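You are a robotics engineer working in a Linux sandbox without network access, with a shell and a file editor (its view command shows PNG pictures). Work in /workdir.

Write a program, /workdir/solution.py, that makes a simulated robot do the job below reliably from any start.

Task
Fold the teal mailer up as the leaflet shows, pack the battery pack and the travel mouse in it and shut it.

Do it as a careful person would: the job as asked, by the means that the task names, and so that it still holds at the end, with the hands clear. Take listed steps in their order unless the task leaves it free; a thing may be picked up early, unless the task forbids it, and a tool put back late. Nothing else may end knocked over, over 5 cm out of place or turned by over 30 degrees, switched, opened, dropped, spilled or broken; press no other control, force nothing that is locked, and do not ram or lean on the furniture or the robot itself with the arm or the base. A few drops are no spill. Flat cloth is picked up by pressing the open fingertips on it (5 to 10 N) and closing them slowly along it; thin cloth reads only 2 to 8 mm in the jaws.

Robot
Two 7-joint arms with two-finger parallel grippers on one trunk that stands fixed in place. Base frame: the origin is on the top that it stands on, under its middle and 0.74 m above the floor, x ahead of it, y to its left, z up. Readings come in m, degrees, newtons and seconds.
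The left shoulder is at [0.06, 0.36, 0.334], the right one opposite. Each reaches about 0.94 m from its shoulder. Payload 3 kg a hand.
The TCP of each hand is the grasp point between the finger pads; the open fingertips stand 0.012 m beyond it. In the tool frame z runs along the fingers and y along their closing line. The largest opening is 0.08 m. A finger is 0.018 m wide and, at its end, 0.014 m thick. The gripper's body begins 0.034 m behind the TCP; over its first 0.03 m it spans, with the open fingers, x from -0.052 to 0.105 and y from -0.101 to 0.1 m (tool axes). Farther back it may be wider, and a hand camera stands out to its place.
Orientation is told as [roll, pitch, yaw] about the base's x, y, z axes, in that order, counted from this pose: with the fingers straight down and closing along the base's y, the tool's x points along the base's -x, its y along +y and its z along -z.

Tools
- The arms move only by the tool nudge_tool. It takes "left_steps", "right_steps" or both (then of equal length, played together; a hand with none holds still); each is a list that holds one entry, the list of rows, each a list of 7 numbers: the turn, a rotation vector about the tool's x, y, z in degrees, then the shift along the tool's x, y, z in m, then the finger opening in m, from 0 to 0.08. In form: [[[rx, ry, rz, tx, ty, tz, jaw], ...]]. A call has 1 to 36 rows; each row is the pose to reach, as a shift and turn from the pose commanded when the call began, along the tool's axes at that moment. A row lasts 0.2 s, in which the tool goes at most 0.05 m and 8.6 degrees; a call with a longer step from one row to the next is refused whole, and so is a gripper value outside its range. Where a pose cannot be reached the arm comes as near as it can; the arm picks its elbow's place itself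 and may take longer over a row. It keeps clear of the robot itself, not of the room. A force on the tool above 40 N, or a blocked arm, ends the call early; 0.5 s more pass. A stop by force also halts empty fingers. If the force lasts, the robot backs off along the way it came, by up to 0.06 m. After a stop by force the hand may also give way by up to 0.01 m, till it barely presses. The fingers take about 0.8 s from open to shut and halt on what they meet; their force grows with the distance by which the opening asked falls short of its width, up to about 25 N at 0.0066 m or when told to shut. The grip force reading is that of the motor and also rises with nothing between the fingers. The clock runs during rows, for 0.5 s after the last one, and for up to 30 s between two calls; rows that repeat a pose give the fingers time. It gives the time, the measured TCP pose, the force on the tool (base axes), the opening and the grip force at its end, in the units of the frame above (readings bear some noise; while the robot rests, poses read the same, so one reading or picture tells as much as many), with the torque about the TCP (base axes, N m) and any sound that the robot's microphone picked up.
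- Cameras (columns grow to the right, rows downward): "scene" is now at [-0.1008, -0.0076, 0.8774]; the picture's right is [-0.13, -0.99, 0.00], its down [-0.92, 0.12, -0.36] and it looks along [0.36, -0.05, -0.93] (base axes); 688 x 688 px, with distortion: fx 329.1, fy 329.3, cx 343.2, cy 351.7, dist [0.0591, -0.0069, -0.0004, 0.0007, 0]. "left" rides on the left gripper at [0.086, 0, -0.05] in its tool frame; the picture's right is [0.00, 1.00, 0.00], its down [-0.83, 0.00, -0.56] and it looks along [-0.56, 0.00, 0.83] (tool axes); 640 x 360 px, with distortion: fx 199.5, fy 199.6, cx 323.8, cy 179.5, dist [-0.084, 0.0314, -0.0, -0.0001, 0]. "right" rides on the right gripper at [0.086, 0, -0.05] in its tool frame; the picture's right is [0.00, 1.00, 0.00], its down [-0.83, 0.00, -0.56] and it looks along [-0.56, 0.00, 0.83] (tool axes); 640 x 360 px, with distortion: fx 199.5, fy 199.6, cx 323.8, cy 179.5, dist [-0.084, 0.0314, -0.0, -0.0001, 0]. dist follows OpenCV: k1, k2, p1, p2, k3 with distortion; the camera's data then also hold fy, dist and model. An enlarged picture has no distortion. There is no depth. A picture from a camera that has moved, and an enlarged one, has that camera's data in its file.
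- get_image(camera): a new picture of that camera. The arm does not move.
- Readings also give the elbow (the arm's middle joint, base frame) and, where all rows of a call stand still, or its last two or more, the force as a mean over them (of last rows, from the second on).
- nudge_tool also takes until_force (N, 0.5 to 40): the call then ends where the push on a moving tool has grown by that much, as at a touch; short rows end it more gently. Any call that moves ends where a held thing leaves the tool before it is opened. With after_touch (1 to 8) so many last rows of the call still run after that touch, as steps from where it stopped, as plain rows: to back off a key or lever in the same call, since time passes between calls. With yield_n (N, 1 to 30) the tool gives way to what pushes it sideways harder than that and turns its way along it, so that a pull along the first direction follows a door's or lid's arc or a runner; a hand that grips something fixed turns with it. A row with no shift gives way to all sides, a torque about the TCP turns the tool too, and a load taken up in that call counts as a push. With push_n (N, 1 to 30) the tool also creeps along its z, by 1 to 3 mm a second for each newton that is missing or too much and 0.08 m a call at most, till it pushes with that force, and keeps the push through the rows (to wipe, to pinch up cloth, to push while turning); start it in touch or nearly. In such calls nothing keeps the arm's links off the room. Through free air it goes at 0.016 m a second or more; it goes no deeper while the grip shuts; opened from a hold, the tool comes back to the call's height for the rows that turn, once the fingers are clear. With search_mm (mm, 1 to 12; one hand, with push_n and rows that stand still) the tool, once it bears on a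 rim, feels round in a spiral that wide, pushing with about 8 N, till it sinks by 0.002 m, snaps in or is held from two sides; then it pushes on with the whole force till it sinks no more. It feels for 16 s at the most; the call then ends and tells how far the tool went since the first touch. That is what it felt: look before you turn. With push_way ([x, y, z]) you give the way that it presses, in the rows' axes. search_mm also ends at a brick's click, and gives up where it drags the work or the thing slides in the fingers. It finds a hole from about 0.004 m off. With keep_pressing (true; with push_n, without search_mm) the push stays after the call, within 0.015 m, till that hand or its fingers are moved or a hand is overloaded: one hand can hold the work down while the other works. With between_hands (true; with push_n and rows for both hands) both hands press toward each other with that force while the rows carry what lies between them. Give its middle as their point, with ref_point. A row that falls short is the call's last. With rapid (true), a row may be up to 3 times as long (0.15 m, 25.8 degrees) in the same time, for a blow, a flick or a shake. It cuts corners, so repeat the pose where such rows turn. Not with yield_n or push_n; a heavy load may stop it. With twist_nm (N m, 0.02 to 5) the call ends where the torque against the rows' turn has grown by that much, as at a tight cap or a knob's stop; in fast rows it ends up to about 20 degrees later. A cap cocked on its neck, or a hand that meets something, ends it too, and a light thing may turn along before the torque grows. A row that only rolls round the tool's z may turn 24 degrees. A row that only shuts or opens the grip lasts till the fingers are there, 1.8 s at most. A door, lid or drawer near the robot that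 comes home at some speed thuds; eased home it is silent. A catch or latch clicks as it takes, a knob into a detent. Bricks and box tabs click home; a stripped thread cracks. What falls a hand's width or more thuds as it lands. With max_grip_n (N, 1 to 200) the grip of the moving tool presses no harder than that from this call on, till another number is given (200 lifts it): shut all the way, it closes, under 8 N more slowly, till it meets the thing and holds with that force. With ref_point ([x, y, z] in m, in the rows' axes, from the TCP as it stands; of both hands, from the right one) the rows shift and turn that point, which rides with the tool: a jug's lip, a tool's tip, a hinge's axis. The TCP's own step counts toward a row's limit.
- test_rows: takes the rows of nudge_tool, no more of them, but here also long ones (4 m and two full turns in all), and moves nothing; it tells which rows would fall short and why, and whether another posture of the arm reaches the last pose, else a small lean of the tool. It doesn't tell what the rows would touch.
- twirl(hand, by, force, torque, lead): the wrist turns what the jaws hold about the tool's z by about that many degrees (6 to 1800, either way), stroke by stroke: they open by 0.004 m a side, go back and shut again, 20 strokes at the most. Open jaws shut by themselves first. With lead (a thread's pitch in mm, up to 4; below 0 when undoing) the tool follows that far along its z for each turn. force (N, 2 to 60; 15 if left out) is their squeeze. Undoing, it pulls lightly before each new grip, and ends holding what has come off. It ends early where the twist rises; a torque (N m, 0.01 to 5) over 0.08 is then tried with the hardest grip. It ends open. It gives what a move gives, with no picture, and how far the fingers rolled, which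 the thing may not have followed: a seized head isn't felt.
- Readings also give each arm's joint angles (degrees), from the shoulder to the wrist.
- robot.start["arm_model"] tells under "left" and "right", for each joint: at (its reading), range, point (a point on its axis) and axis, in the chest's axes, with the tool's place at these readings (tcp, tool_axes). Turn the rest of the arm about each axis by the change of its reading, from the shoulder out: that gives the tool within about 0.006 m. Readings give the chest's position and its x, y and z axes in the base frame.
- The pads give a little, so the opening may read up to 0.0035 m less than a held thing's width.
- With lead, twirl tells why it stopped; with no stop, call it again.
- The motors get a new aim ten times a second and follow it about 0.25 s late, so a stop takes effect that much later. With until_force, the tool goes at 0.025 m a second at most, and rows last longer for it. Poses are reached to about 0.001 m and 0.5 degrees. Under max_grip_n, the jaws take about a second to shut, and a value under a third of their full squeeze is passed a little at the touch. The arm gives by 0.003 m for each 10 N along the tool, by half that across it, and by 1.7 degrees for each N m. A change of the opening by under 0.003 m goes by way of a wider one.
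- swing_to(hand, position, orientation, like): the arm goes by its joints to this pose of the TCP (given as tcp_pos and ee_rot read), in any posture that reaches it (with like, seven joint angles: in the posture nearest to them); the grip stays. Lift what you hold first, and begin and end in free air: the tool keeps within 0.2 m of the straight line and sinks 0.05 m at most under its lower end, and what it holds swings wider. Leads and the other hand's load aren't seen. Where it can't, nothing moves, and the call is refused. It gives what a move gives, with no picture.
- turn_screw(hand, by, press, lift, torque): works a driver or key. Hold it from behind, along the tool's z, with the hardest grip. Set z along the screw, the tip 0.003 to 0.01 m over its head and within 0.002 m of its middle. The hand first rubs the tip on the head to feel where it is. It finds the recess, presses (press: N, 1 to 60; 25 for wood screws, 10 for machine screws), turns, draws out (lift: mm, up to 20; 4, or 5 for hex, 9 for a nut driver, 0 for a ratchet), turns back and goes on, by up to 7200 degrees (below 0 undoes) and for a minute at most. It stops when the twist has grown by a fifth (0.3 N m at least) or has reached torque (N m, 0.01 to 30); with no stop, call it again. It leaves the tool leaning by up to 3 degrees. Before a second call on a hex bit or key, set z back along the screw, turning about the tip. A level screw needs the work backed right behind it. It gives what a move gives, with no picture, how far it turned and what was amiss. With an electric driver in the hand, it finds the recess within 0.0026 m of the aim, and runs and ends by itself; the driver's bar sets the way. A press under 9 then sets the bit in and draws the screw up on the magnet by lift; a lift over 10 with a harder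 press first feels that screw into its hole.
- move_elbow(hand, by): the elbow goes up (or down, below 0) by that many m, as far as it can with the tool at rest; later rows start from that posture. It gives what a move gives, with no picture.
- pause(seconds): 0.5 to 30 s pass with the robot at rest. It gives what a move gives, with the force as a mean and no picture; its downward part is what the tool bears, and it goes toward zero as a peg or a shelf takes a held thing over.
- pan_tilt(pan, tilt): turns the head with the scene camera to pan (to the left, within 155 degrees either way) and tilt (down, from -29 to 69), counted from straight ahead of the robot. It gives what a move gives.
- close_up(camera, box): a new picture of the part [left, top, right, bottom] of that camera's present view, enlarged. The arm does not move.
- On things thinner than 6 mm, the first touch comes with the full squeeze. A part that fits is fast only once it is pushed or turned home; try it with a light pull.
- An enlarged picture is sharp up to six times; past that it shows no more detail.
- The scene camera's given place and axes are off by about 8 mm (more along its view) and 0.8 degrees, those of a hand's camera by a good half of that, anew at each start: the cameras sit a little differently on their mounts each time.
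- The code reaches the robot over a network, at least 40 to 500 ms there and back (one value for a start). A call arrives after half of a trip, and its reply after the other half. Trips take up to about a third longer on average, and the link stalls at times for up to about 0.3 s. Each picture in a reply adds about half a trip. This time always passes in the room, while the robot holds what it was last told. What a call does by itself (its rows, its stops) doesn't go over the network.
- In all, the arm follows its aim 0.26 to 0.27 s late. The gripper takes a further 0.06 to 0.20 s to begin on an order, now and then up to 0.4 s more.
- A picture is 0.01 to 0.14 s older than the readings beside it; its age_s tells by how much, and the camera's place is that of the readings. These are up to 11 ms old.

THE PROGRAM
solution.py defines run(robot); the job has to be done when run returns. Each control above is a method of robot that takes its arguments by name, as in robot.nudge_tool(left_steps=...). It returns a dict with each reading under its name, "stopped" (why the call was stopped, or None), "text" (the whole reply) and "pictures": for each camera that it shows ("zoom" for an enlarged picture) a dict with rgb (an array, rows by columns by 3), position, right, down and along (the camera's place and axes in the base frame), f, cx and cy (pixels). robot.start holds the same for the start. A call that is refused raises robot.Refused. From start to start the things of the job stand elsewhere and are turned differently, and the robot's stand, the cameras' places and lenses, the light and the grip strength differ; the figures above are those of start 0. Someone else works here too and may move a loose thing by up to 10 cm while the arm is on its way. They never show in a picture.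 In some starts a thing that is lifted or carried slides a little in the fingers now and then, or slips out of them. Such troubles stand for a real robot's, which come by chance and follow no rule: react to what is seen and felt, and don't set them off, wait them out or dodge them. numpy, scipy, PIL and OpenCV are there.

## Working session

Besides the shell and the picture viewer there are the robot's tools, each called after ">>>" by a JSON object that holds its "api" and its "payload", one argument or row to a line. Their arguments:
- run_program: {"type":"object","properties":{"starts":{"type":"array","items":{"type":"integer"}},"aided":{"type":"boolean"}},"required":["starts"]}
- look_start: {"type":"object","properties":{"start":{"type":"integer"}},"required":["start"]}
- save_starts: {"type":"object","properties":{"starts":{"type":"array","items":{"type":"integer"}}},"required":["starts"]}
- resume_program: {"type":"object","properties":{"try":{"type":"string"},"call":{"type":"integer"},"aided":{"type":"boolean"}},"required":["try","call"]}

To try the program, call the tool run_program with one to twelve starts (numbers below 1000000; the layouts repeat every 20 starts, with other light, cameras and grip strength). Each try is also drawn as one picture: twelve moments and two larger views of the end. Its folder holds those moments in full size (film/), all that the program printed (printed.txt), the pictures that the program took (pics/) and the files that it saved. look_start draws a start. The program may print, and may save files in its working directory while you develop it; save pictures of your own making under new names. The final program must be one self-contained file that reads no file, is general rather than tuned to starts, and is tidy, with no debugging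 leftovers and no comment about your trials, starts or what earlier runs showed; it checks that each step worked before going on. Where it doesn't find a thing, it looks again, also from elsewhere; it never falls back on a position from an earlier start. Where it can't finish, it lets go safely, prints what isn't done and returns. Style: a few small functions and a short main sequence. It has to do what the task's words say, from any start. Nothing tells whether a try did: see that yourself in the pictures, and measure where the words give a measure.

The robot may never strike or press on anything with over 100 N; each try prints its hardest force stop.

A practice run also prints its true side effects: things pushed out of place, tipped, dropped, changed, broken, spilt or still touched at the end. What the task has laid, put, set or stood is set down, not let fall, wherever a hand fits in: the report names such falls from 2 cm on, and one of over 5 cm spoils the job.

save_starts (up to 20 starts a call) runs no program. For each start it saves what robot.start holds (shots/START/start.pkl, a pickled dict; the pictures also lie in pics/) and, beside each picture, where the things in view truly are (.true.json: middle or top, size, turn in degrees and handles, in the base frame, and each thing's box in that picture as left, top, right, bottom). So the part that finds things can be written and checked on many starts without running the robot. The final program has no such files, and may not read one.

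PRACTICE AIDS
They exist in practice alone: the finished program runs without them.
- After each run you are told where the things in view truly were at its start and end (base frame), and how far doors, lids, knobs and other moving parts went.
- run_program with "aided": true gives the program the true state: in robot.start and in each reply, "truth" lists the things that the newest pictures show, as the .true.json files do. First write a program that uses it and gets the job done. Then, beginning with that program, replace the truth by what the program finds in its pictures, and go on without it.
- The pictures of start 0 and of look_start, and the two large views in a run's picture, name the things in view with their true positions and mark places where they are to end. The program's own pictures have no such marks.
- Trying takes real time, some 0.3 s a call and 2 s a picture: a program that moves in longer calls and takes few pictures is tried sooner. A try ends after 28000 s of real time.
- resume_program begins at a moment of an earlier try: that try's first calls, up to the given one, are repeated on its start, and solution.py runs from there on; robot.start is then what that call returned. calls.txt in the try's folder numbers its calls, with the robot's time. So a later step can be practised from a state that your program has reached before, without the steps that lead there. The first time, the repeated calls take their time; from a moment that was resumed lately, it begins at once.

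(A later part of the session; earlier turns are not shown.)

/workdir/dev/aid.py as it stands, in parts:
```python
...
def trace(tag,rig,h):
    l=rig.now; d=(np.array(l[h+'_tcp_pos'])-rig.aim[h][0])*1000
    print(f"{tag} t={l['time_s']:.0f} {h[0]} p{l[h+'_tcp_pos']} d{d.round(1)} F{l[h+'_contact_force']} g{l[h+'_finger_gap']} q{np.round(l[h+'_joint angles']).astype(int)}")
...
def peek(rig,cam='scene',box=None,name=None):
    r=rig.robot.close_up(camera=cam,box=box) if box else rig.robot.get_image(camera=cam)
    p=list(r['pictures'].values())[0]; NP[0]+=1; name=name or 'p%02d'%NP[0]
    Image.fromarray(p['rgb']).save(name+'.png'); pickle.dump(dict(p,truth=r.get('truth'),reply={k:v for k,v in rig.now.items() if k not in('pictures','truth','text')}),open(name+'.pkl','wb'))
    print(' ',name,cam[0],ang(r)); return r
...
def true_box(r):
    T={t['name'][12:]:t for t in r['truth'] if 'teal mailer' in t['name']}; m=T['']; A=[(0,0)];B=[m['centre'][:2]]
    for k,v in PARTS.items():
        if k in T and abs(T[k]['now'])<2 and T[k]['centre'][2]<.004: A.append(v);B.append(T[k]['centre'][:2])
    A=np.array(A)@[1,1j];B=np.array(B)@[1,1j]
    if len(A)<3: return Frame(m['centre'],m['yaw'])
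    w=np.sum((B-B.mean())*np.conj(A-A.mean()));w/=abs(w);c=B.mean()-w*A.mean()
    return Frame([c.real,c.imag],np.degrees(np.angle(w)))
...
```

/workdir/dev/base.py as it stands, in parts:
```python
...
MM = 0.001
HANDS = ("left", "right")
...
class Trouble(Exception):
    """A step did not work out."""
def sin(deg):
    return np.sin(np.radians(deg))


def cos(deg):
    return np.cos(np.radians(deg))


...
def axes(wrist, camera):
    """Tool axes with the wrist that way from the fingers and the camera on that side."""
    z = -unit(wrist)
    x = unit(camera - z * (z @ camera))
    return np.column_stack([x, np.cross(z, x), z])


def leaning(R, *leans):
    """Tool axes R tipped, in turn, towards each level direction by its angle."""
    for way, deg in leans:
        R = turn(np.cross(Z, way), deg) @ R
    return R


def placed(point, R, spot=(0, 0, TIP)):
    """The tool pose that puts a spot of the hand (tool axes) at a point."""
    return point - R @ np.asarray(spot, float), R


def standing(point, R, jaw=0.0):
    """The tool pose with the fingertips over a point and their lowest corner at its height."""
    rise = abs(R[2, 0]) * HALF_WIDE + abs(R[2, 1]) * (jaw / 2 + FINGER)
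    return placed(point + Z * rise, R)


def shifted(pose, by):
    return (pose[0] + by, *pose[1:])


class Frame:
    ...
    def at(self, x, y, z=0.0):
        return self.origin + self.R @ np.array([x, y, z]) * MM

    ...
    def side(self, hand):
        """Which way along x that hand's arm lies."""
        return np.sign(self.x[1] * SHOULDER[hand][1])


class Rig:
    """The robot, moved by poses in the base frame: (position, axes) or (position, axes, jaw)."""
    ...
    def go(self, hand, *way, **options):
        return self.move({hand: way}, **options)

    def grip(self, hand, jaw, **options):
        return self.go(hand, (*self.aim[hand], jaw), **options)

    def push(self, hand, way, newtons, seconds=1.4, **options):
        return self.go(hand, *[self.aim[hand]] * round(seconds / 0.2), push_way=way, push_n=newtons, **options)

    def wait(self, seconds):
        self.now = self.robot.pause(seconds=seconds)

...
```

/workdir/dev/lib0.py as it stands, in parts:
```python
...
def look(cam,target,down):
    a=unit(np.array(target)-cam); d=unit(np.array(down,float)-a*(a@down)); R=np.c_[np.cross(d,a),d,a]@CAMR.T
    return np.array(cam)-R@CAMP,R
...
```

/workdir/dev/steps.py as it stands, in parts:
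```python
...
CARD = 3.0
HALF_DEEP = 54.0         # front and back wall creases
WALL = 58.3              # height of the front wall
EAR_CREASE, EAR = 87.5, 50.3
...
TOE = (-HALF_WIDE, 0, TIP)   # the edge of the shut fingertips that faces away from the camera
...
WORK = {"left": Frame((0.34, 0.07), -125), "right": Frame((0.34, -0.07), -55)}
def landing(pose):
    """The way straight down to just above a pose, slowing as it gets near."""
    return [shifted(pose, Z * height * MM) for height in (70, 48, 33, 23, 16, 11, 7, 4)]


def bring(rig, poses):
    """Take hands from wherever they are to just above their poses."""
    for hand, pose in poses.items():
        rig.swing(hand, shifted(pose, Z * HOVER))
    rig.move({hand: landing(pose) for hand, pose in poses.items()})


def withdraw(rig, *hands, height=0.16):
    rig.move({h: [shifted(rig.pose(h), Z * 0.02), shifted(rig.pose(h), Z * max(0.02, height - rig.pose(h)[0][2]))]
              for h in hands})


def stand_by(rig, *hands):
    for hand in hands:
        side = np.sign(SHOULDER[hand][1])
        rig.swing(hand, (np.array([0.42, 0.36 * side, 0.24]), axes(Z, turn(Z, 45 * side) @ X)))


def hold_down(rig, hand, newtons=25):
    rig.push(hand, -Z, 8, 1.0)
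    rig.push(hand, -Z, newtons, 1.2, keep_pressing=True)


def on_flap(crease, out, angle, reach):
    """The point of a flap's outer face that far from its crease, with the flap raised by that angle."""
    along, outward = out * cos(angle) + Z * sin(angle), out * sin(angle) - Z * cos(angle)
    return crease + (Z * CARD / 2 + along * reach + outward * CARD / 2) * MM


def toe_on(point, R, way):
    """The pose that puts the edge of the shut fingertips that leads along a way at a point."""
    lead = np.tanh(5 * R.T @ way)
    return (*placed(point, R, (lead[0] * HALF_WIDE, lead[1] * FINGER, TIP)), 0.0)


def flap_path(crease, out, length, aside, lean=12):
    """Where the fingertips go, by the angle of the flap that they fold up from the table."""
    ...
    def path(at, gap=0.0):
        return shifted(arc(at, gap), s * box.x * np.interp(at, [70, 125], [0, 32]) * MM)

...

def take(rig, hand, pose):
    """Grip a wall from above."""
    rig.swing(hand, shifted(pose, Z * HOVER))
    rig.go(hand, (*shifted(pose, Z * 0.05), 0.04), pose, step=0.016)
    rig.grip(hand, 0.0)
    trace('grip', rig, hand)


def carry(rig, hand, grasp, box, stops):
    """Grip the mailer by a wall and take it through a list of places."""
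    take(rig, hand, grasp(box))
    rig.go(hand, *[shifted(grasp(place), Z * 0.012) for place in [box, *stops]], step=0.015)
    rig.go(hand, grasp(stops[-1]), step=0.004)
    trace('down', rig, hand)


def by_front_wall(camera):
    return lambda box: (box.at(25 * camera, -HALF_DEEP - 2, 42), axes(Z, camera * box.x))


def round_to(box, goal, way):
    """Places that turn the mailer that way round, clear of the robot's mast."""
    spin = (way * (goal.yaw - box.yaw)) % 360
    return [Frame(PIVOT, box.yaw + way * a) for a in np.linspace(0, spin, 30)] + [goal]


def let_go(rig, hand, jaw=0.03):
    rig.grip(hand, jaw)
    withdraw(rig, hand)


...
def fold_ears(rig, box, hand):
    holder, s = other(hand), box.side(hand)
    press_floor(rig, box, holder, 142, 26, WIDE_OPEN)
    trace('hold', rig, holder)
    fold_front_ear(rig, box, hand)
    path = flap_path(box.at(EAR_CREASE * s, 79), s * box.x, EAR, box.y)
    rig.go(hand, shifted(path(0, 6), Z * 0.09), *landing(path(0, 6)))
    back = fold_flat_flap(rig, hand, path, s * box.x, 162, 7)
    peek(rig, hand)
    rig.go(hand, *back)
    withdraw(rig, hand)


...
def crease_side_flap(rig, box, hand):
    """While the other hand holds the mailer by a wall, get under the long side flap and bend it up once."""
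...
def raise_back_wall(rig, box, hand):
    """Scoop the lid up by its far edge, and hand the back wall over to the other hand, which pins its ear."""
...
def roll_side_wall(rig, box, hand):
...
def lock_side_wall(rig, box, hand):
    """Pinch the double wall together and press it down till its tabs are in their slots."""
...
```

```bash
cd /workdir && cat dev/aid.py dev/r.py && cat dev/mk.sh dev/calls.sh dev/pr.sh && ls dev runs
```

```text
# ---------------------------------------------------------------- dev overlay
import pickle
from PIL import Image
np.set_printoptions(precision=4,suppress=True,linewidth=200)
def trace(tag,rig,h):
    l=rig.now; d=(np.array(l[h+'_tcp_pos'])-rig.aim[h][0])*1000
    print(f"{tag} t={l['time_s']:.0f} {h[0]} p{l[h+'_tcp_pos']} d{d.round(1)} F{l[h+'_contact_force']} g{l[h+'_finger_gap']} q{np.round(l[h+'_joint angles']).astype(int)}")
_mv=Rig.move
def _move(self,ways,*a,**k):
    ok=_mv(self,ways,*a,**k)
    if not ok and 'as much as was asked' not in self.now['stopped']: print('STOP',self.now['time_s'],self.now['stopped'][:150])
    extra=[s for s in self.now['text'].split('\n') if s and not s.startswith(('left_','right_','time_s','chest','head pan','left joints','right joints','stopped'))]
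    if extra: print('TXT',self.now['time_s'],' | '.join(extra)[:200])
    return ok
Rig.move=_move
_sw=Rig.swing
def _swing(self,hand,*a,**k):
    _sw(self,hand,*a,**k)
    if self.now['stopped']: print('SWINGSTOP',self.now['time_s'],hand,self.now['stopped'][:120])
Rig.swing=_swing
def angles(r):
    return {t['name'][12:]:t['now'] for t in r.get('truth',[]) if 'now' in t and 'mailer' in t['name']}
def short(k): return ''.join(w[0] for w in k.split()).upper() if ' ' in k else k
def ang(r):
    m=[t for t in r.get('truth',[]) if t['name']=='teal mailer']
    return ' '.join(f"{short(k)}={v:.0f}" for k,v in sorted(angles(r).items()) if abs(v)>1.5)+(f"  @{m[0]['centre']} {m[0]['yaw']} tilt{m[0]['tilt']}" if m else '')
NP=[0]
def peek(rig,cam='scene',box=None,name=None):
    r=rig.robot.close_up(camera=cam,box=box) if box else rig.robot.get_image(camera=cam)
    p=list(r['pictures'].values())[0]; NP[0]+=1; name=name or 'p%02d'%NP[0]
    Image.fromarray(p['rgb']).save(name+'.png'); pickle.dump(dict(p,truth=r.get('truth'),reply={k:v for k,v in rig.now.items() if k not in('pictures','truth','text')}),open(name+'.pkl','wb'))
    print(' ',name,cam[0],ang(r)); return r
PARTS={'left inner wall':(-.1854,0),'right inner wall':(.1854,0),'left outer wall':(-.1203,0),'right outer wall':(.1203,0),'back wall':(0,.0835)}
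def true_box(r):
    T={t['name'][12:]:t for t in r['truth'] if 'teal mailer' in t['name']}; m=T['']; A=[(0,0)];B=[m['centre'][:2]]
    for k,v in PARTS.items():
        if k in T and abs(T[k]['now'])<2 and T[k]['centre'][2]<.004: A.append(v);B.append(T[k]['centre'][:2])
    A=np.array(A)@[1,1j];B=np.array(B)@[1,1j]
    if len(A)<3: return Frame(m['centre'],m['yaw'])
    w=np.sum((B-B.mean())*np.conj(A-A.mean()));w/=abs(w);c=B.mean()-w*A.mean()
    return Frame([c.real,c.imag],np.degrees(np.angle(w)))
def aside(rig):
    for h,s in(('left',1),('right',-1)): rig.swing(h,(np.array([.42,.33*s,.2]),FINGERS_DOWN))
def look(rig): return true_box(peek(rig))
def run(robot):
    rig=Rig(robot)
    stand_by(rig,*HANDS); box=look(rig)
    fold_front_wall(rig,box); stand_by(rig,'left'); box=look(rig)
    carry(rig,'right',by_front_wall(-1),box,round_to(box,WORK['right'],-1)); let_go(rig,'right'); stand_by(rig,'right'); box=look(rig)
    fold_ears(rig,box,'right'); withdraw(rig,'left'); stand_by(rig,*HANDS); box=look(rig)
    carry(rig,'right',by_front_wall(1),box,[WORK['left']]); let_go(rig,'right'); box=look(rig)
    fold_ears(rig,box,'left')
    withdraw(rig,'right'); stand_by(rig,'left'); box=look(rig)
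    take(rig,'right',by_front_wall(1)(box))
    crease_side_flap(rig,box,'left'); let_go(rig,'right'); box=look(rig)
    raise_back_wall(rig,box,'left'); box=look(rig)
    roll_side_wall(rig,box,'left'); lock_side_wall(rig,box,'left')
    rig.grip('left',.03); peek(rig,'left')
cd /workdir; cat dev/base.py dev/steps.py dev/aid.py dev/r.py > solution.py; python -m py_compile solution.py
d=$(ls -d /workdir/runs/* | sort -V | tail -1); [ -n "$2" ] && d=/workdir/runs/$2; tail -n ${1:-30} $d/calls.txt | sed 's/nudge_tool/n/g; s/get_image/I/g; s/swing_to/S/g; s/ s / /g; s/\.[0-9] / /' | awk '{printf "%s:%s%s ", $1,$2,$3}'; echo
d=$(ls -d /workdir/runs/* | sort -V | tail -1); cat $d/printed.txt
dev:
aid.py
base.py
calls.sh
crop.py
d1.py
dry.py
e1.py
fing.py
kin.py
lib0.py
mk.sh
mock.py
mont.py
pr.sh
r.py
rect.npy
rect.py
steps.py
steps_old1.py
t1.py

runs:
002_start0
003_start14
004_start14
005_start5
006_start8
007_start5
008_start5
009_start5
010_start5
011_start5
012_start5
013_start5
014_start5
015_start5
016_start25
016_start45
016_start5
016_start65
017_start0
018_start0
019_start0
020_start0
021_start0
021_start10
021_start12
021_start17
021_start7
022_start0
023_start0
024_start0
025_start0
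026_start0
027_start0
028_start0
029_start0
030_start0
031_start0
032_start0
033_start0
034_start0
035_start0
036_start0
037_start0
038_start0
039_start0
040_start0
041_start0
042_start0
043_start0
044_start0
045_start0
046_start0
047_start0
048_start0
049_start0
```

>>> {"api": "run_program", "payload": {
  "starts": [0],
  "aided": true
}}

```text
start 0: the program crashed; ended at 244 s after 81 calls; force stops 3, the hardest at 49 N; side effects: none; picture: runs/050_start0/film.png
truly, at the start (base frame, m): teal mailer middle [0.306, -0.037, 0.002], turned 110.0 degrees; battery pack middle [0.272, 0.32, 0.008], turned -108.0 degrees; teal mailer inside top [0.302, -0.038, 0.003], turned 110.0 degrees; travel mouse middle [0.305, -0.38, 0.013], turned 96.0 degrees; teal mailer right front ear middle [0.346, 0.095, 0.002], turned to -0.0 degrees (shut 90.0, open 0.0); teal mailer front wall middle [0.384, -0.009, 0.002], turned to 0.0 degrees (shut 90.0, open 0.0); teal mailer left inner wall middle [0.369, -0.212, 0.002], turned to 0.0 degrees (shut 90.0, open 0.0); teal mailer right wall top middle [0.254, 0.107, 0.002], turned to 0.0 degrees (shut 90.0, open 0.0); teal mailer right inner wall middle [0.243, 0.138, 0.002], turned to 0.0 degrees (shut 90.0, open 0.0); teal mailer right outer wall middle [0.265, 0.076, 0.002], turned to -0.0 degrees (shut 90.0, open 0.0); teal mailer left wall top middle [0.358, -0.181, 0.002], turned to 0.0 degrees (shut 90.0, open 0.0); teal mailer left front ear middle [0.421, -0.114, 0.002], turned to -0.0 degrees (shut 90.0, open 0.0); teal mailer left outer wall middle [0.347, -0.15, 0.002], turned to -0.0 degrees (shut 90.0, open 0.0)
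truly, at the end (base frame, m): teal mailer middle [0.292, -0.02, 0.002], turned 108.0 degrees; battery pack middle [0.272, 0.32, 0.008], turned -108.0 degrees; teal mailer inside top [0.288, -0.022, 0.003], turned 108.0 degrees; travel mouse middle [0.305, -0.38, 0.013], turned 96.0 degrees; teal mailer front wall middle [0.368, 0.004, 0.014], turned to 26.1 degrees (shut 90.0, open 0.0); teal mailer right front ear middle [0.334, 0.11, 0.013], turned to -1.4 degrees (shut 90.0, open 0.0); teal mailer right outer wall middle [0.255, 0.094, 0.002], turned to 0.0 degrees (shut 90.0, open 0.0); teal mailer left front ear middle [0.402, -0.102, 0.013], turned to -1.4 degrees (shut 90.0, open 0.0); teal mailer right wall top middle [0.245, 0.126, 0.002], turned to -0.1 degrees (shut 90.0, open 0.0); teal mailer back wall middle [0.212, -0.046, 0.002], turned to -0.0 degrees (shut 90.0, open 0.0); teal mailer left outer wall middle [0.329, -0.135, 0.002], turned to 0.0 degrees (shut 90.0, open 0.0); teal mailer right back ear middle [0.18, 0.06, 0.002], turned to -0.0 degrees (shut 90.0, open 0.0); teal mailer right inner wall middle [0.235, 0.156, 0.002], turned to 0.1 degrees (shut 90.0, open 0.0); teal mailer left wall top middle [0.339, -0.166, 0.002], turned to -0.0 degrees (shut 90.0, open 0.0); teal mailer left back ear middle [0.246, -0.146, 0.016], turned to 38.9 degrees (shut 90.0, open 0.0); teal mailer left inner wall middle [0.349, -0.197, 0.002], turned to 0.0 degrees (shut 90.0, open 0.0)
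truly, parts that move: teal mailer right front ear turns from 90 (shut) to 0 (open) degrees: -0 at the start, -1.6 to -0 on the way, -1.4 at the end; teal mailer front wall turns from 90 (shut) to 0 (open) degrees: 0 at the start, 0 to 34.8 on the way, 26.1 at the end; teal mailer left inner wall turns from 90 (shut) to 0 (open) degrees: 0 at the start, 0 to 0.2 on the way, 0 at the end; teal mailer right wall top turns from 90 (shut) to 0 (open) degrees: 0 at the start, -0.2 to 0 on the way, -0.1 at the end; teal mailer right inner wall turns from 90 (shut) to 0 (open) degrees: 0 at the start, -0.1 to 0.2 on the way, 0.1 at the end; teal mailer right outer wall turns from 90 (shut) to 0 (open) degrees: -0 at the start, -0 to 0.8 on the way, 0 at the end; teal mailer left wall top turns from 90 (shut) to 0 (open) degrees: 0 at the start, -0.2 to 0 on the way, -0 at the end; teal mailer left front ear turns from 90 (shut) to 0 (open) degrees: -0 at the start, -1.5 to -0 on the way, -1.4 at the end
3, 0.6] g0.0109 q[-33 -38 125 159  96  31 -70]
TXT 224.4 left hand out of reach, approached as far as the arm can: row 5 (row 5: the arm would meet the robot's body; short by 0.001 m and 2.0 degrees) | stops so far: 3, the hardest at 49 N
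lifted t=224 l p[0.1766, 0.0775, 0.0171] d[0. 0. 0.] F[-0.6, 0.0, -0.4] g0.0 q[-40 -32 135 159  86  15 -60]
TXT 225.7 left hand out of reach, approached as far as the arm can: row 1 (row 1: the arm would meet the robot's body; short by 0.012 m and 7.0 degrees) | stops so far: 3, the hardest at 49 N
folded t=226 l p[0.1766, 0.0775, 0.0171] d[-24.5  74.   -8. ] F[0.2, -0.5, 1.1] g0.0 q[-40 -32 135 159  86  15 -60]
  p10 l LBE=39  @[0.298, -0.033, 0.002] 109.0 tilt0
TXT 227.4 left hand out of reach, approached as far as the arm can: row 1 (row 1: the arm would meet the robot's body; short by 0.009 m and 0.0 degrees) | stops so far: 3, the hardest at 49 N
TXT 229.7 stops so far: 3, the hardest at 49 N
TXT 231.8 stops so far: 3, the hardest at 49 N
  p11 s FW=26 LBE=39  @[0.292, -0.02, 0.002] 108.0 tilt0
TXT 242.1 stops so far: 3, the hardest at 49 N
TXT 243.5 stops so far: 3, the hardest at 49 N
grip t=244 r p[0.3374, 0.0207, 0.0413] d[-0.1  0.1 -0.7] F[-0.3, 0.3, -0.9] g0.0002 q[ 82  25 -23 140  30  19 104]
Traceback (most recent call last):
  File "solution.py", line 557, in run
    crease_side_flap(rig,box,'left'); let_go(rig,'right'); box=look(rig)
    ~~~~~~~~~~~~~~~~^^^^^^^^^^^^^^^^
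  File "solution.py", line 386, in crease_side_flap
    rig.swing(hand, shifted(before, Z * HOVER))
    ~~~~~~~~~^^^^^^^^^^^^^^^^^^^^^^^^^^^^^^^^^^
  File "solution.py", line 520, in _swing
    _sw(self,hand,*a,**k)
    ~~~^^^^^^^^^^^^^^^^^^
  File "solution.py", line 177, in swing
    self.now = self.robot.swing_to(hand=hand, position=p.tolist(), orientation=rpy.tolist(),
               ~~~~~~~~~~~~~~~~~~~^^^^^^^^^^^^^^^^^^^^^^^^^^^^^^^^^^^^^^^^^^^^^^^^^^^^^^^^^^
Refused: it found no way there; nothing moved
```

```bash
cd /workdir && head -40 runs/050_start0/printed.txt | cut -c1-260; sh dev/calls.sh 81
```

```text
  p01 s   @[0.306, -0.037, 0.002] 110.0 tilt0
push t=28 l p[0.4107, 0.0312, 0.0135] d[0. 0. 0.] F[7.5, 3.4, -0.1] g0.0 q[  41   28    1  138   -3   14 -114]
lifted t=32 l p[0.4033, 0.0318, 0.0441] d[0. 0. 0.] F[7.0, 2.5, 0.9] g0.0 q[  -5   31   40  145   -3    5 -126]
STOP 34.8 stopped in row 10 (left hand): the force on the tool passed its limit at 40 N (the readings are from after the stop); the commanded pose is now the me
TXT 34.8 stops so far: 1, the hardest at 40 N
folded t=35 l p[0.367, 0.018, 0.0686] d[0. 0. 0.] F[-0.1, -0.5, -0.6] g0.0 q[  -1   24   42  146   -1   14 -119]
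  p02 l FW=35  @[0.304, -0.036, 0.002] 111.0 tilt0
held t=61 l p[0.3673, 0.0181, 0.0691] d[0.3 0.1 0.5] F[0.4, -0.5, -0.5] g0.0 q[  -1   23   42  146   -1   14 -119]
TXT 63.8 stops so far: 1, the hardest at 40 N
TXT 65.8 stops so far: 1, the hardest at 40 N
  p03 s FW=35  @[0.304, -0.036, 0.002] 111.0 tilt0
TXT 76.1 stops so far: 1, the hardest at 40 N
TXT 77.6 stops so far: 1, the hardest at 40 N
grip t=78 r p[0.365, -0.0385, 0.0406] d[-0.3  0.4 -1.4] F[-0.6, 0.1, 0.7] g0.0001 q[ 43  20   3 146  -4  14 -62]
TXT 87.7 stops so far: 1, the hardest at 40 N
TXT 89.1 stops so far: 1, the hardest at 40 N
down t=89 r p[0.2796, -0.0811, 0.042] d[-0.2  0.5  0. ] F[0.4, 0.9, 0.1] g0.0001 q[ 80  15 -19 160  38   8  79]
TXT 90.6 stops so far: 1, the hardest at 40 N
TXT 92.4 stops so far: 1, the hardest at 40 N
  p04 s   @[0.304, -0.036, 0.002] 111.0 tilt0
TXT 109.2 stops so far: 1, the hardest at 40 N
TXT 111.1 stops so far: 1, the hardest at 40 N
TXT 113.1 stops so far: 1, the hardest at 40 N
hold t=113 l p[0.2277, 0.0862, 0.0151] d[0. 0. 0.] F[-3.5, 5.3, 25.1] g0.0798 q[ 58  18  -2 166 -10  -4  87]
TXT 117.2 stops so far: 1, the hardest at 40 N
TXT 125.0 stops so far: 1, the hardest at 40 N
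peg t=125 r p[0.3573, -0.0778, 0.0276] d[ 0.3 -0.2 -0.6] F[-0.3, -0.2, 0.1] g0.0 q[ 16  33  41 144  82 -24 -71]
  p05 r FW=26  @[0.304, -0.036, 0.002] 111.0 tilt0
TXT 130.4 stops so far: 1, the hardest at 40 N
TXT 136.1 stops so far: 1, the hardest at 40 N
TXT 138.3 stops so far: 1, the hardest at 40 N
TXT 140.6 stops so far: 1, the hardest at 40 N
push t=141 r p[0.2837, -0.2007, 0.0124] d[0. 0. 0.] F[3.1, -5.9, 3.6] g0.0 q[ 116   35  -54  162   99   28 -144]
TXT 144.9 stops so far: 1, the hardest at 40 N
lifted t=145 r p[0.2779, -0.1973, 0.0378] d[0. 0. 0.] F[1.4, -5.0, 1.7] g0.0 q[ 130   33  -68  169  131   35 -170]
STOP 147.4 stopped in row 9 (right hand): the force on the tool passed its limit at 49 N (the readings are from after the stop); the commanded pose is now the me
TXT 147.4 stops so far: 2, the hardest at 49 N
folded t=147 r p[0.2677, -0.1659, 0.0591] d[0. 0. 0.] F[-0.3, 0.0, 0.3] g0.0128 q[ 134   21  -73  167  112   24 -156]
  p06 r LBE=39  @[0.297, -0.03, 0.002] 108.0 tilt0
TXT 150.7 stops so far: 2, the hardest at 49 N
1:4S 2:8S 3:9I 4:15S 5:17S 6:19n 7:21n 8:23n 9:25n 10:27n 11:32n 12:34n 13:35I 14:61pause 15:63n 16:65n 17:69S 18:69I 19:73S 20:76n 21:77n 22:85n 23:87n 24:89n 25:90n 26:92n 27:99S 28:99I 29:106S 30:109n 31:111n 32:113n 33:115S 34:117n 35:125n 36:125I 37:130n 38:136n 39:138n 40:140n 41:144n 42:147n 43:147I 44:150n 45:152n 46:154n 47:160S 48:165S 49:165I 50:172S 51:175n 52:176n 53:181n 54:182n 55:184n 56:185n 57:186I 58:188S 59:191n 60:193n 61:195n 62:197S 63:199n 64:207n 65:207I 66:213n 67:218n 68:220n 69:222n 70:224n 71:225n 72:226I 73:227n 74:229n 75:231n 76:235S 77:235I 78:239S 79:242n 80:243n 
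```

```bash
cd /workdir; ls runs/050_start0 runs/050_start0/film; head -14 runs/050_start0/calls.txt | cut -c1-300; cat runs/049_start0/printed.txt | cut -c1-200 | head -30
```

```text
runs/050_start0:
calls.txt
film
film.png
p01.pkl
p01.png
p02.pkl
p02.png
p03.pkl
p03.png
p04.pkl
p04.png
p05.pkl
p05.png
p06.pkl
p06.png
p07.pkl
p07.png
p08.pkl
p08.png
p09.pkl
p09.png
p10.pkl
p10.png
p11.pkl
p11.png
pics
printed.txt
solution.py

runs/050_start0/film:
00_0s.png
01_15s.png
02_28s.png
03_69s.png
04_86s.png
05_100s.png
06_113s.png
07_145s.png
08_165s.png
09_186s.png
10_213s.png
11_244s.png
1 4.5 s swing_to
2 8.7 s swing_to
3 9.0 s get_image
4 15.0 s swing_to
5 17.1 s swing_to
6 19.6 s nudge_tool
7 21.4 s nudge_tool
8 23.4 s nudge_tool
9 25.7 s nudge_tool
10 27.9 s nudge_tool
11 32.1 s nudge_tool
12 34.8 s nudge_tool
13 35.1 s get_image
14 61.3 s pause
[0.0033 0.0011 0.0061]
150 t=38 l p[0.3241, 0.0007, 0.0371] d[2.8 0.5 3.4] F[12.9, 12.5, 29.7] g0.0002 q[  -8   36   48  144    2   18 -124]
  p01 l FW=144 LFE=-22 RFE=-22  @[0.306, -0.037, 0.002] 110.0 tilt0
153 t=40 l p[0.3235, 0.0006, 0.0363] d[3.4 0.8 4.8] F[15.5, 13.3, 30.8] g0.0002 q[  -7   36   48  144    2   19 -124]
  p02 l FW=145 LFE=-24 RFE=-24  @[0.305, -0.037, 0.002] 110.0 tilt0
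STOP 41.8 stopped in row 2 (left hand): the force on the tool passed its limit at 40 N (the readings are from after the stop) (hand on the other arm); the comma
156 t=42 l p[0.324, 0.0006, 0.0374] d[0. 0. 0.] F[-0.7, 1.8, 5.9] g0.0003 q[  -8   36   49  143    2   20 -124]
  p03 l FW=142 LFE=-17 RFE=-17  @[0.303, -0.039, 0.002] 110.0 tilt0
held t=63 l p[0.3243, 0.0007, 0.0375] d[0.3 0.1 0.1] F[0.4, 1.2, 5.2] g0.0 q[  -8   36   49  144    2   19 -124]
  p04 l FW=142 LFE=-17 RFE=-17  @[0.303, -0.039, 0.002] 110.0 tilt0
  p05 l FW=83 LFE=-9 RFE=-9  @[0.303, -0.039, 0.002] 110.0 tilt0
```

View /workdir/runs/050_start0/p02.png

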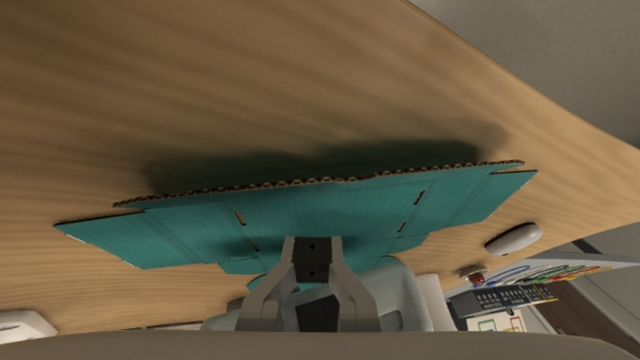

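```bash
cd /workdir && python - <<'EOF'
import re
s=open('dev/steps.py').read()
a=s.index('def toe_on('); b=s.index('def take(')
new='''def edge_path(crease, out, length, aside):
    """Where the fingertips go, by the angle of a flap whose edge they raise from the table."""
    def pose(at, gap=0.0):
        R = leaning(axes(Z, out), (aside, np.interp(at, [4, 9], [0, 16])), (out, np.interp(at, [8, 20], [0, 12])))
        return (*placed(on_flap(crease, out, at, length + gap), R, TOE), 0.0)
    return pose


def under_path(crease, out, length, aside, lean=12):
    """Where the fingertips go, by the angle of a flap that they fold from underneath."""
    def pose(at):
        back = np.interp(at, [30, 70, 90, 140], [20, 12, 12, lean])
        R = leaning(axes(Z, out), (aside, np.interp(at, [20, 50], [0, 8])), (out, back))
        edge = on_flap(crease, out, at, length)
        down = -(Z * cos(back) + out * sin(back)) * min(11 * MM, (edge[2] - 1.5 * MM) / cos(back))
        return (*placed(edge + down if at < 90 - back else on_flap(crease, out, at, length - 11), R, TOE), 0.0)
    return pose


def lift_edge(rig, hand, path, out, push):
    """Push on a flat flap's edge and raise it by friction; tells how far off the edge was found."""
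    rig.go(hand, shifted(path(0, 6), Z * 0.8 * MM), shifted(path(0, 2), Z * 0.4 * MM), step=0.0012)
    rig.push(hand, -out, push)
    trace('push', rig, hand)
    slip = rig.aim[hand][0] - path(0)[0]
    angles = (2, 4, 5, 6, 7, 8, 9, 11, 13, 15, 17, 20, 23, 26, 29, 32, 35, 38)
    rig.go(hand, *[shifted(path(at), slip) for at in angles], push_way=-out, push_n=push)
    trace('lifted', rig, hand)
    return out * (slip @ out + push * 0.15 * MM)


def fold_flat_flap(rig, hand, edge, under, out, angle, push):
    """Fold a flap that lies on the table over to that angle; gives the way back."""
    for _ in range(3):
        slip = lift_edge(rig, hand, edge, out, push)
        before = shifted(under(6), slip + out * 0.007)
        rig.go(hand, shifted(rig.aim[hand], out * 0.018), shifted(before, Z * 0.008), before, step=0.008)
        trace('dip', rig, hand); peek(rig, hand)
        if rig.go(hand, *[shifted(under(at), slip) for at in (6, 10, 15, 20, 25, 30)], until_force=12):
            way = [shifted(under(at), slip) for at in np.linspace(36, angle, 19)]
            rig.go(hand, *way)
            trace('folded', rig, hand)
            return way[-3:2:-2]
        rig.go(hand, shifted(edge(0, 6), Z * 0.004), step=0.004)
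    raise Trouble("a flap did not come up from the table")


def fold_front_wall(rig, box):
    worker, holder = "left", "right"
    s = box.side(worker)
    flap = box.at(28 * s, -HALF_DEEP), -box.y, WALL, s * box.x
    edge, arc = edge_path(*flap), under_path(*flap, 25)

    def under(at):
        return shifted(arc(at), s * box.x * np.interp(at, [70, 125], [0, 32]) * MM)

    rest = standing(box.at(36 * s, 28, CARD), leaning(axes(Z, box.y), (-s * box.x, 8), (box.y, 12)))
    bring(rig, {holder: (*rest, 0.0), worker: edge(0, 6)})
    hold_down(rig, holder)
    back = fold_flat_flap(rig, worker, edge, under, -box.y, 149, 10)
    peek(rig, worker)
    rig.wait(25)
    trace('held', rig, worker)
    rig.go(worker, *back)
    withdraw(rig, worker, holder)


'''
s=s[:a]+new+s[b:]
s=s.replace('''    path = flap_path(box.at(EAR_CREASE * s, 79), s * box.x, EAR, box.y)
    rig.go(hand, shifted(path(0, 6), Z * 0.09), *landing(path(0, 6)))
    back = fold_flat_flap(rig, hand, path, s * box.x, 162, 7)
''','''    flap = box.at(EAR_CREASE * s, 79), s * box.x, EAR, box.y
    edge = edge_path(*flap)
    rig.go(hand, shifted(edge(0, 6), Z * 0.09), *landing(edge(0, 6)))
    back = fold_flat_flap(rig, hand, edge, under_path(*flap), s * box.x, 162, 7)
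''')
open('dev/steps.py','w').write(s)
s=open('dev/aid.py').read()
s=s.replace("'left joints','right joints','stopped')","'left joints','right joints','stopped','stops so far')")
open('dev/aid.py','w').write(s)
EOF
cat > dev/r.py <<'EOF'
def run(robot):
    rig=Rig(robot)
    stand_by(rig,*HANDS); box=look(rig)
    fold_front_wall(rig,box); stand_by(rig,'left'); r=peek(rig); box=true_box(r)
    if angles(r).get('front wall',0)<80: return
    carry(rig,'right',by_front_wall(-1),box,round_to(box,WORK['right'],-1)); let_go(rig,'right'); stand_by(rig,'right'); box=look(rig)
    fold_ears(rig,box,'right'); withdraw(rig,'left'); stand_by(rig,*HANDS); box=look(rig)
    carry(rig,'right',by_front_wall(1),box,[WORK['left']]); let_go(rig,'right'); box=look(rig)
    fold_ears(rig,box,'left')
    withdraw(rig,'right'); stand_by(rig,'left'); box=look(rig)
    take(rig,'right',by_front_wall(1)(box))
    crease_side_flap(rig,box,'left'); let_go(rig,'right'); box=look(rig)
    raise_back_wall(rig,box,'left'); box=look(rig)
    roll_side_wall(rig,box,'left'); lock_side_wall(rig,box,'left')
    rig.grip('left',.03); peek(rig,'left')
EOF
sh dev/mk.sh
```

```text
(no output)
```

>>> {"api": "run_program", "payload": {
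  "starts": [0],
  "aided": true
}}

```text
start 0: the program crashed; ended at 9 s after 2 calls; force stops 0; side effects: none; picture: runs/051_start0/film.png
truly, at the start (base frame, m): teal mailer middle [0.306, -0.037, 0.002], turned 110.0 degrees; battery pack middle [0.272, 0.32, 0.008], turned -108.0 degrees; teal mailer inside top [0.302, -0.038, 0.003], turned 110.0 degrees; travel mouse middle [0.305, -0.38, 0.013], turned 96.0 degrees; teal mailer right front ear middle [0.346, 0.095, 0.002], turned to -0.0 degrees (shut 90.0, open 0.0); teal mailer front wall middle [0.384, -0.009, 0.002], turned to 0.0 degrees (shut 90.0, open 0.0); teal mailer left inner wall middle [0.369, -0.212, 0.002], turned to 0.0 degrees (shut 90.0, open 0.0); teal mailer right wall top middle [0.254, 0.107, 0.002], turned to 0.0 degrees (shut 90.0, open 0.0); teal mailer right inner wall middle [0.243, 0.138, 0.002], turned to 0.0 degrees (shut 90.0, open 0.0); teal mailer right outer wall middle [0.265, 0.076, 0.002], turned to -0.0 degrees (shut 90.0, open 0.0); teal mailer left wall top middle [0.358, -0.181, 0.002], turned to 0.0 degrees (shut 90.0, open 0.0); teal mailer left front ear middle [0.421, -0.114, 0.002], turned to -0.0 degrees (shut 90.0, open 0.0); teal mailer left outer wall middle [0.347, -0.15, 0.002], turned to -0.0 degrees (shut 90.0, open 0.0)
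truly, at the end (base frame, m): teal mailer middle [0.306, -0.037, 0.002], turned 110.0 degrees; battery pack middle [0.272, 0.32, 0.008], turned -108.0 degrees; teal mailer inside top [0.302, -0.038, 0.003], turned 110.0 degrees; travel mouse middle [0.305, -0.38, 0.013], turned 96.0 degrees; teal mailer left inner wall middle [0.369, -0.212, 0.002], turned to 0.0 degrees (shut 90.0, open 0.0); teal mailer left wall top middle [0.358, -0.181, 0.002], turned to 0.0 degrees (shut 90.0, open 0.0); teal mailer left outer wall middle [0.347, -0.15, 0.002], turned to -0.0 degrees (shut 90.0, open 0.0); teal mailer left back ear middle [0.267, -0.169, 0.002], turned to 0.0 degrees (shut 90.0, open 0.0); teal mailer left front ear middle [0.421, -0.114, 0.002], turned to -0.0 degrees (shut 90.0, open 0.0); teal mailer right front ear middle [0.346, 0.095, 0.002], turned to -0.0 degrees (shut 90.0, open 0.0); red trackball ball middle [0.153, -0.482, 0.024], turned 154.0 degrees; teal mailer right inner wall middle [0.243, 0.138, 0.002], turned to 0.0 degrees (shut 90.0, open 0.0); small white dish middle [0.153, -0.482, 0.01], turned 154.0 degrees; teal mailer left lid wing middle [0.184, -0.188, 0.002], turned to 0.0 degrees (shut 90.0, open 0.0); teal mailer right wall top middle [0.254, 0.107, 0.002], turned to 0.0 degrees (shut 90.0, open 0.0); teal mailer right outer wall middle [0.265, 0.076, 0.002], turned to -0.0 degrees (shut 90.0, open 0.0)
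truly, parts that move: teal mailer right front ear turns from 90 (shut) to 0 (open) degrees: -0 at the start, -0 to -0 on the way, -0 at the end; teal mailer front wall turns from 90 (shut) to 0 (open) degrees: 0 at the start, 0 to 0 on the way, 0 at the end; teal mailer left inner wall turns from 90 (shut) to 0 (open) degrees: 0 at the start, 0 to 0 on the way, 0 at the end; teal mailer right wall top turns from 90 (shut) to 0 (open) degrees: 0 at the start, 0 to 0 on the way, 0 at the end; teal mailer right inner wall turns from 90 (shut) to 0 (open) degrees: 0 at the start, 0 to 0 on the way, 0 at the end; teal mailer right outer wall turns from 90 (shut) to 0 (open) degrees: -0 at the start, -0 to -0 on the way, -0 at the end; teal mailer left wall top turns from 90 (shut) to 0 (open) degrees: 0 at the start, 0 to 0 on the way, 0 at the end; teal mailer left front ear turns from 90 (shut) to 0 (open) degrees: -0 at the start, -0 to -0 on the way, -0 at the end
Traceback (most recent call last):
  File "solution.py", line 561, in run
    stand_by(rig,*HANDS); box=look(rig)
                              ^^^^
NameError: name 'look' is not defined
```

```bash
cd /workdir && tail -3 dev/aid.py; echo 'def look(rig): return true_box(peek(rig))' >> dev/aid.py; sh dev/mk.sh; cat dev/mock.py dev/dry.py dev/d1.py; python -m pyflakes solution.py 2>&1 | head
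```

```text
    return Frame([c.real,c.imag],np.degrees(np.angle(w)))
def aside(rig):
    for h,s in(('left',1),('right',-1)): rig.swing(h,(np.array([.42,.33*s,.2]),FINGERS_DOWN))
"""Kinematic dry run: follows the rows with IK, no physics."""
import sys,pickle,numpy as np
sys.path.insert(0,'/workdir/dev')
from kin import *
D=np.diag([-1.,1,-1])
class Mock:
    class Refused(Exception): pass
    def __init__(s):
        s.q={'left':np.array([1.7,-9.6,17.4,137.3,3.6,51.9,16.6]),'right':np.array([.4,-7.6,.9,130.5,.1,57.1,1.3])}
        s.T={h:fk(h,s.q[h])[:2] for h in s.q}; s.jaw={h:.08 for h in s.q}; s.t=0; s.log=[]; s.n=0; s.start=s.reply(); s.frames=[]
    def reply(s):
        r={'stopped':None,'text':'','time_s':s.t,'pictures':{}}
        for h in s.q:
            p,R=s.T[h]; r[h+'_tcp_pos']=p.round(4).tolist(); r[h+'_ee_rot']=Rot.from_matrix(R@D).as_euler('xyz',degrees=True).tolist()
            r[h+'_contact_force']=[0,0,0]; r[h+'_finger_gap']=s.jaw[h]; r[h+'_joint angles']=s.q[h].tolist(); r[h+'_grip_force']=0
        return r
    def to(s,h,p,R,q0=None):
        q0=s.q[h] if q0 is None else q0; home=np.array(q0,float); home[2]=0; home[4]*=.9
        q,e=ik(h,p,R,q0,it=80,pull=.03,home=home); s.q[h]=q; s.T[h]=(p,R); s.log.append((h,q,e,fk(h,q)[2][3]))
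    def nudge_tool(s,left_steps=None,right_steps=None,**k):
        T0=dict(s.T); n=len((left_steps or right_steps)[0]); s.n+=1
        for i in range(n):
            for h,st in(('left',left_steps),('right',right_steps)):
                if st:
                    r=st[0][i];p,R=T0[h]; s.to(h,p+R@r[3:6],R@rv(np.radians(r[:3]))); s.jaw[h]=r[6]
            s.frames.append((dict(s.T),dict(s.jaw),dict(s.q)))
        s.t+=n*.2+.7; return s.reply()
    def swing_to(s,hand,position,orientation,like):
        s.to(hand,np.array(position),Rot.from_euler('xyz',orientation,degrees=True).as_matrix()@D,like); s.t+=3; s.n+=1
        s.frames.append((dict(s.T),dict(s.jaw),dict(s.q))); return s.reply()
    def pause(s,seconds): s.t+=seconds; s.n+=1; return s.reply()
    def report(s,tag):
        out=f'{tag:10s} t{s.t:4.0f} n{s.n}'
        for h in s.q:
            L=[l for l in s.log if l[0]==h]
            if not L: continue
            Q=np.array([l[1] for l in L]); E=np.array([l[3] for l in L])
            out+=f" | {h[0]} err{max(l[2] for l in L)*1e3:.0f} q4<{Q[:,3].max():.0f} q5 {Q[:,4].min():.0f}..{Q[:,4].max():.0f} q6 {Q[:,5].min():.0f}..{Q[:,5].max():.0f} q7 {Q[:,6].min():.0f}..{Q[:,6].max():.0f} ey{np.abs(E[:,1]).max():.2f}"
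        out+=f' gap{min([hand_gap(f) for f in s.frames[::2]]+[1])*1e3:.0f}'
        print(out); s.log=[]; s.frames=[]
# hand as a point cloud (tool axes, mm above the tips)
def box_pts(x0,x1,y0,y1,z0,z1,n=12):
    g=[np.linspace(a,b,max(2,int((b-a)/n)+1)) for a,b in((x0,x1),(y0,y1),(z0,z1))]
    P=np.stack(np.meshgrid(*g),-1).reshape(-1,3); return P[(np.isin(P[:,0],(x0,x1)))|(np.isin(P[:,1],(y0,y1)))|(np.isin(P[:,2],(z0,z1)))]
def cyl(r,z0,z1): return np.array([[r*np.cos(a),r*np.sin(a),z] for a in np.arange(0,6.28,.3) for z in np.arange(z0,z1+1,15)])
BODY=np.vstack([box_pts(-23,23,-100,100,46,120),box_pts(-52,-30,-17,17,54,95),box_pts(73,105,-13,13,56,90),np.linspace([28,0,103],[80,0,78],6),cyl(44,115,250)])
def cloud(T,jaw):
    j=jaw*500; P=np.vstack([BODY]+[box_pts(-9,9,*sorted((s*j,s*(j+14.5))),0,16,7) for s in(1,-1)]+[box_pts(-9,9,*sorted((s*(j+8),s*(j+27))),30,46,7) for s in(1,-1)])
    return T[0]+(P*[1,1,-1]+[0,0,12.3])@T[1].T*1e-3
from scipy.spatial import cKDTree
def hand_gap(f):
    T,j,q=f
    if np.linalg.norm(T['left'][0]-T['right'][0])>.4: return 1
    return cKDTree(cloud(T['left'],j['left'])).query(cloud(T['right'],j['right']))[0].min()
import sys; sys.path.insert(0,'/workdir/dev')
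from mock import Mock
src=open('/workdir/dev/base.py').read()+open('/workdir/dev/steps.py').read()
exec(src)
def trace(*a,**k): pass
def peek(*a,**k): return {}
m=Mock(); rig=Rig(m)
exec(open(sys.argv[1]).read())
for c,y in(((.306,-.037),110),((.266,-.035),61),((.335,-.029),127)):
    stand_by(rig,*HANDS); m.report('-')
    fold_front_wall(rig,Frame(c,y)); m.report('fw')
stand_by(rig,*HANDS)
box=WORK['left']; fold_ears(rig,box,'left'); withdraw(rig,'right'); m.report('ears')
stand_by(rig,*HANDS)
raise_back_wall(rig,box,'left'); m.report('bw')
roll_side_wall(rig,box,'left'); lock_side_wall(rig,box,'left'); m.report('roll')
stand_by(rig,'right'); box=WORK['right']; rig.go('left',by_side_wall('left')(box)); m.report('carry')
crease_side_flap(rig,box,'right'); m.report('crease')
hold_wall_top(rig,box,'left'); m.report('top')
roll_side_wall(rig,box,'right'); lock_side_wall(rig,box,'right'); m.report('roll')
python3.13: No module named pyflakes
```

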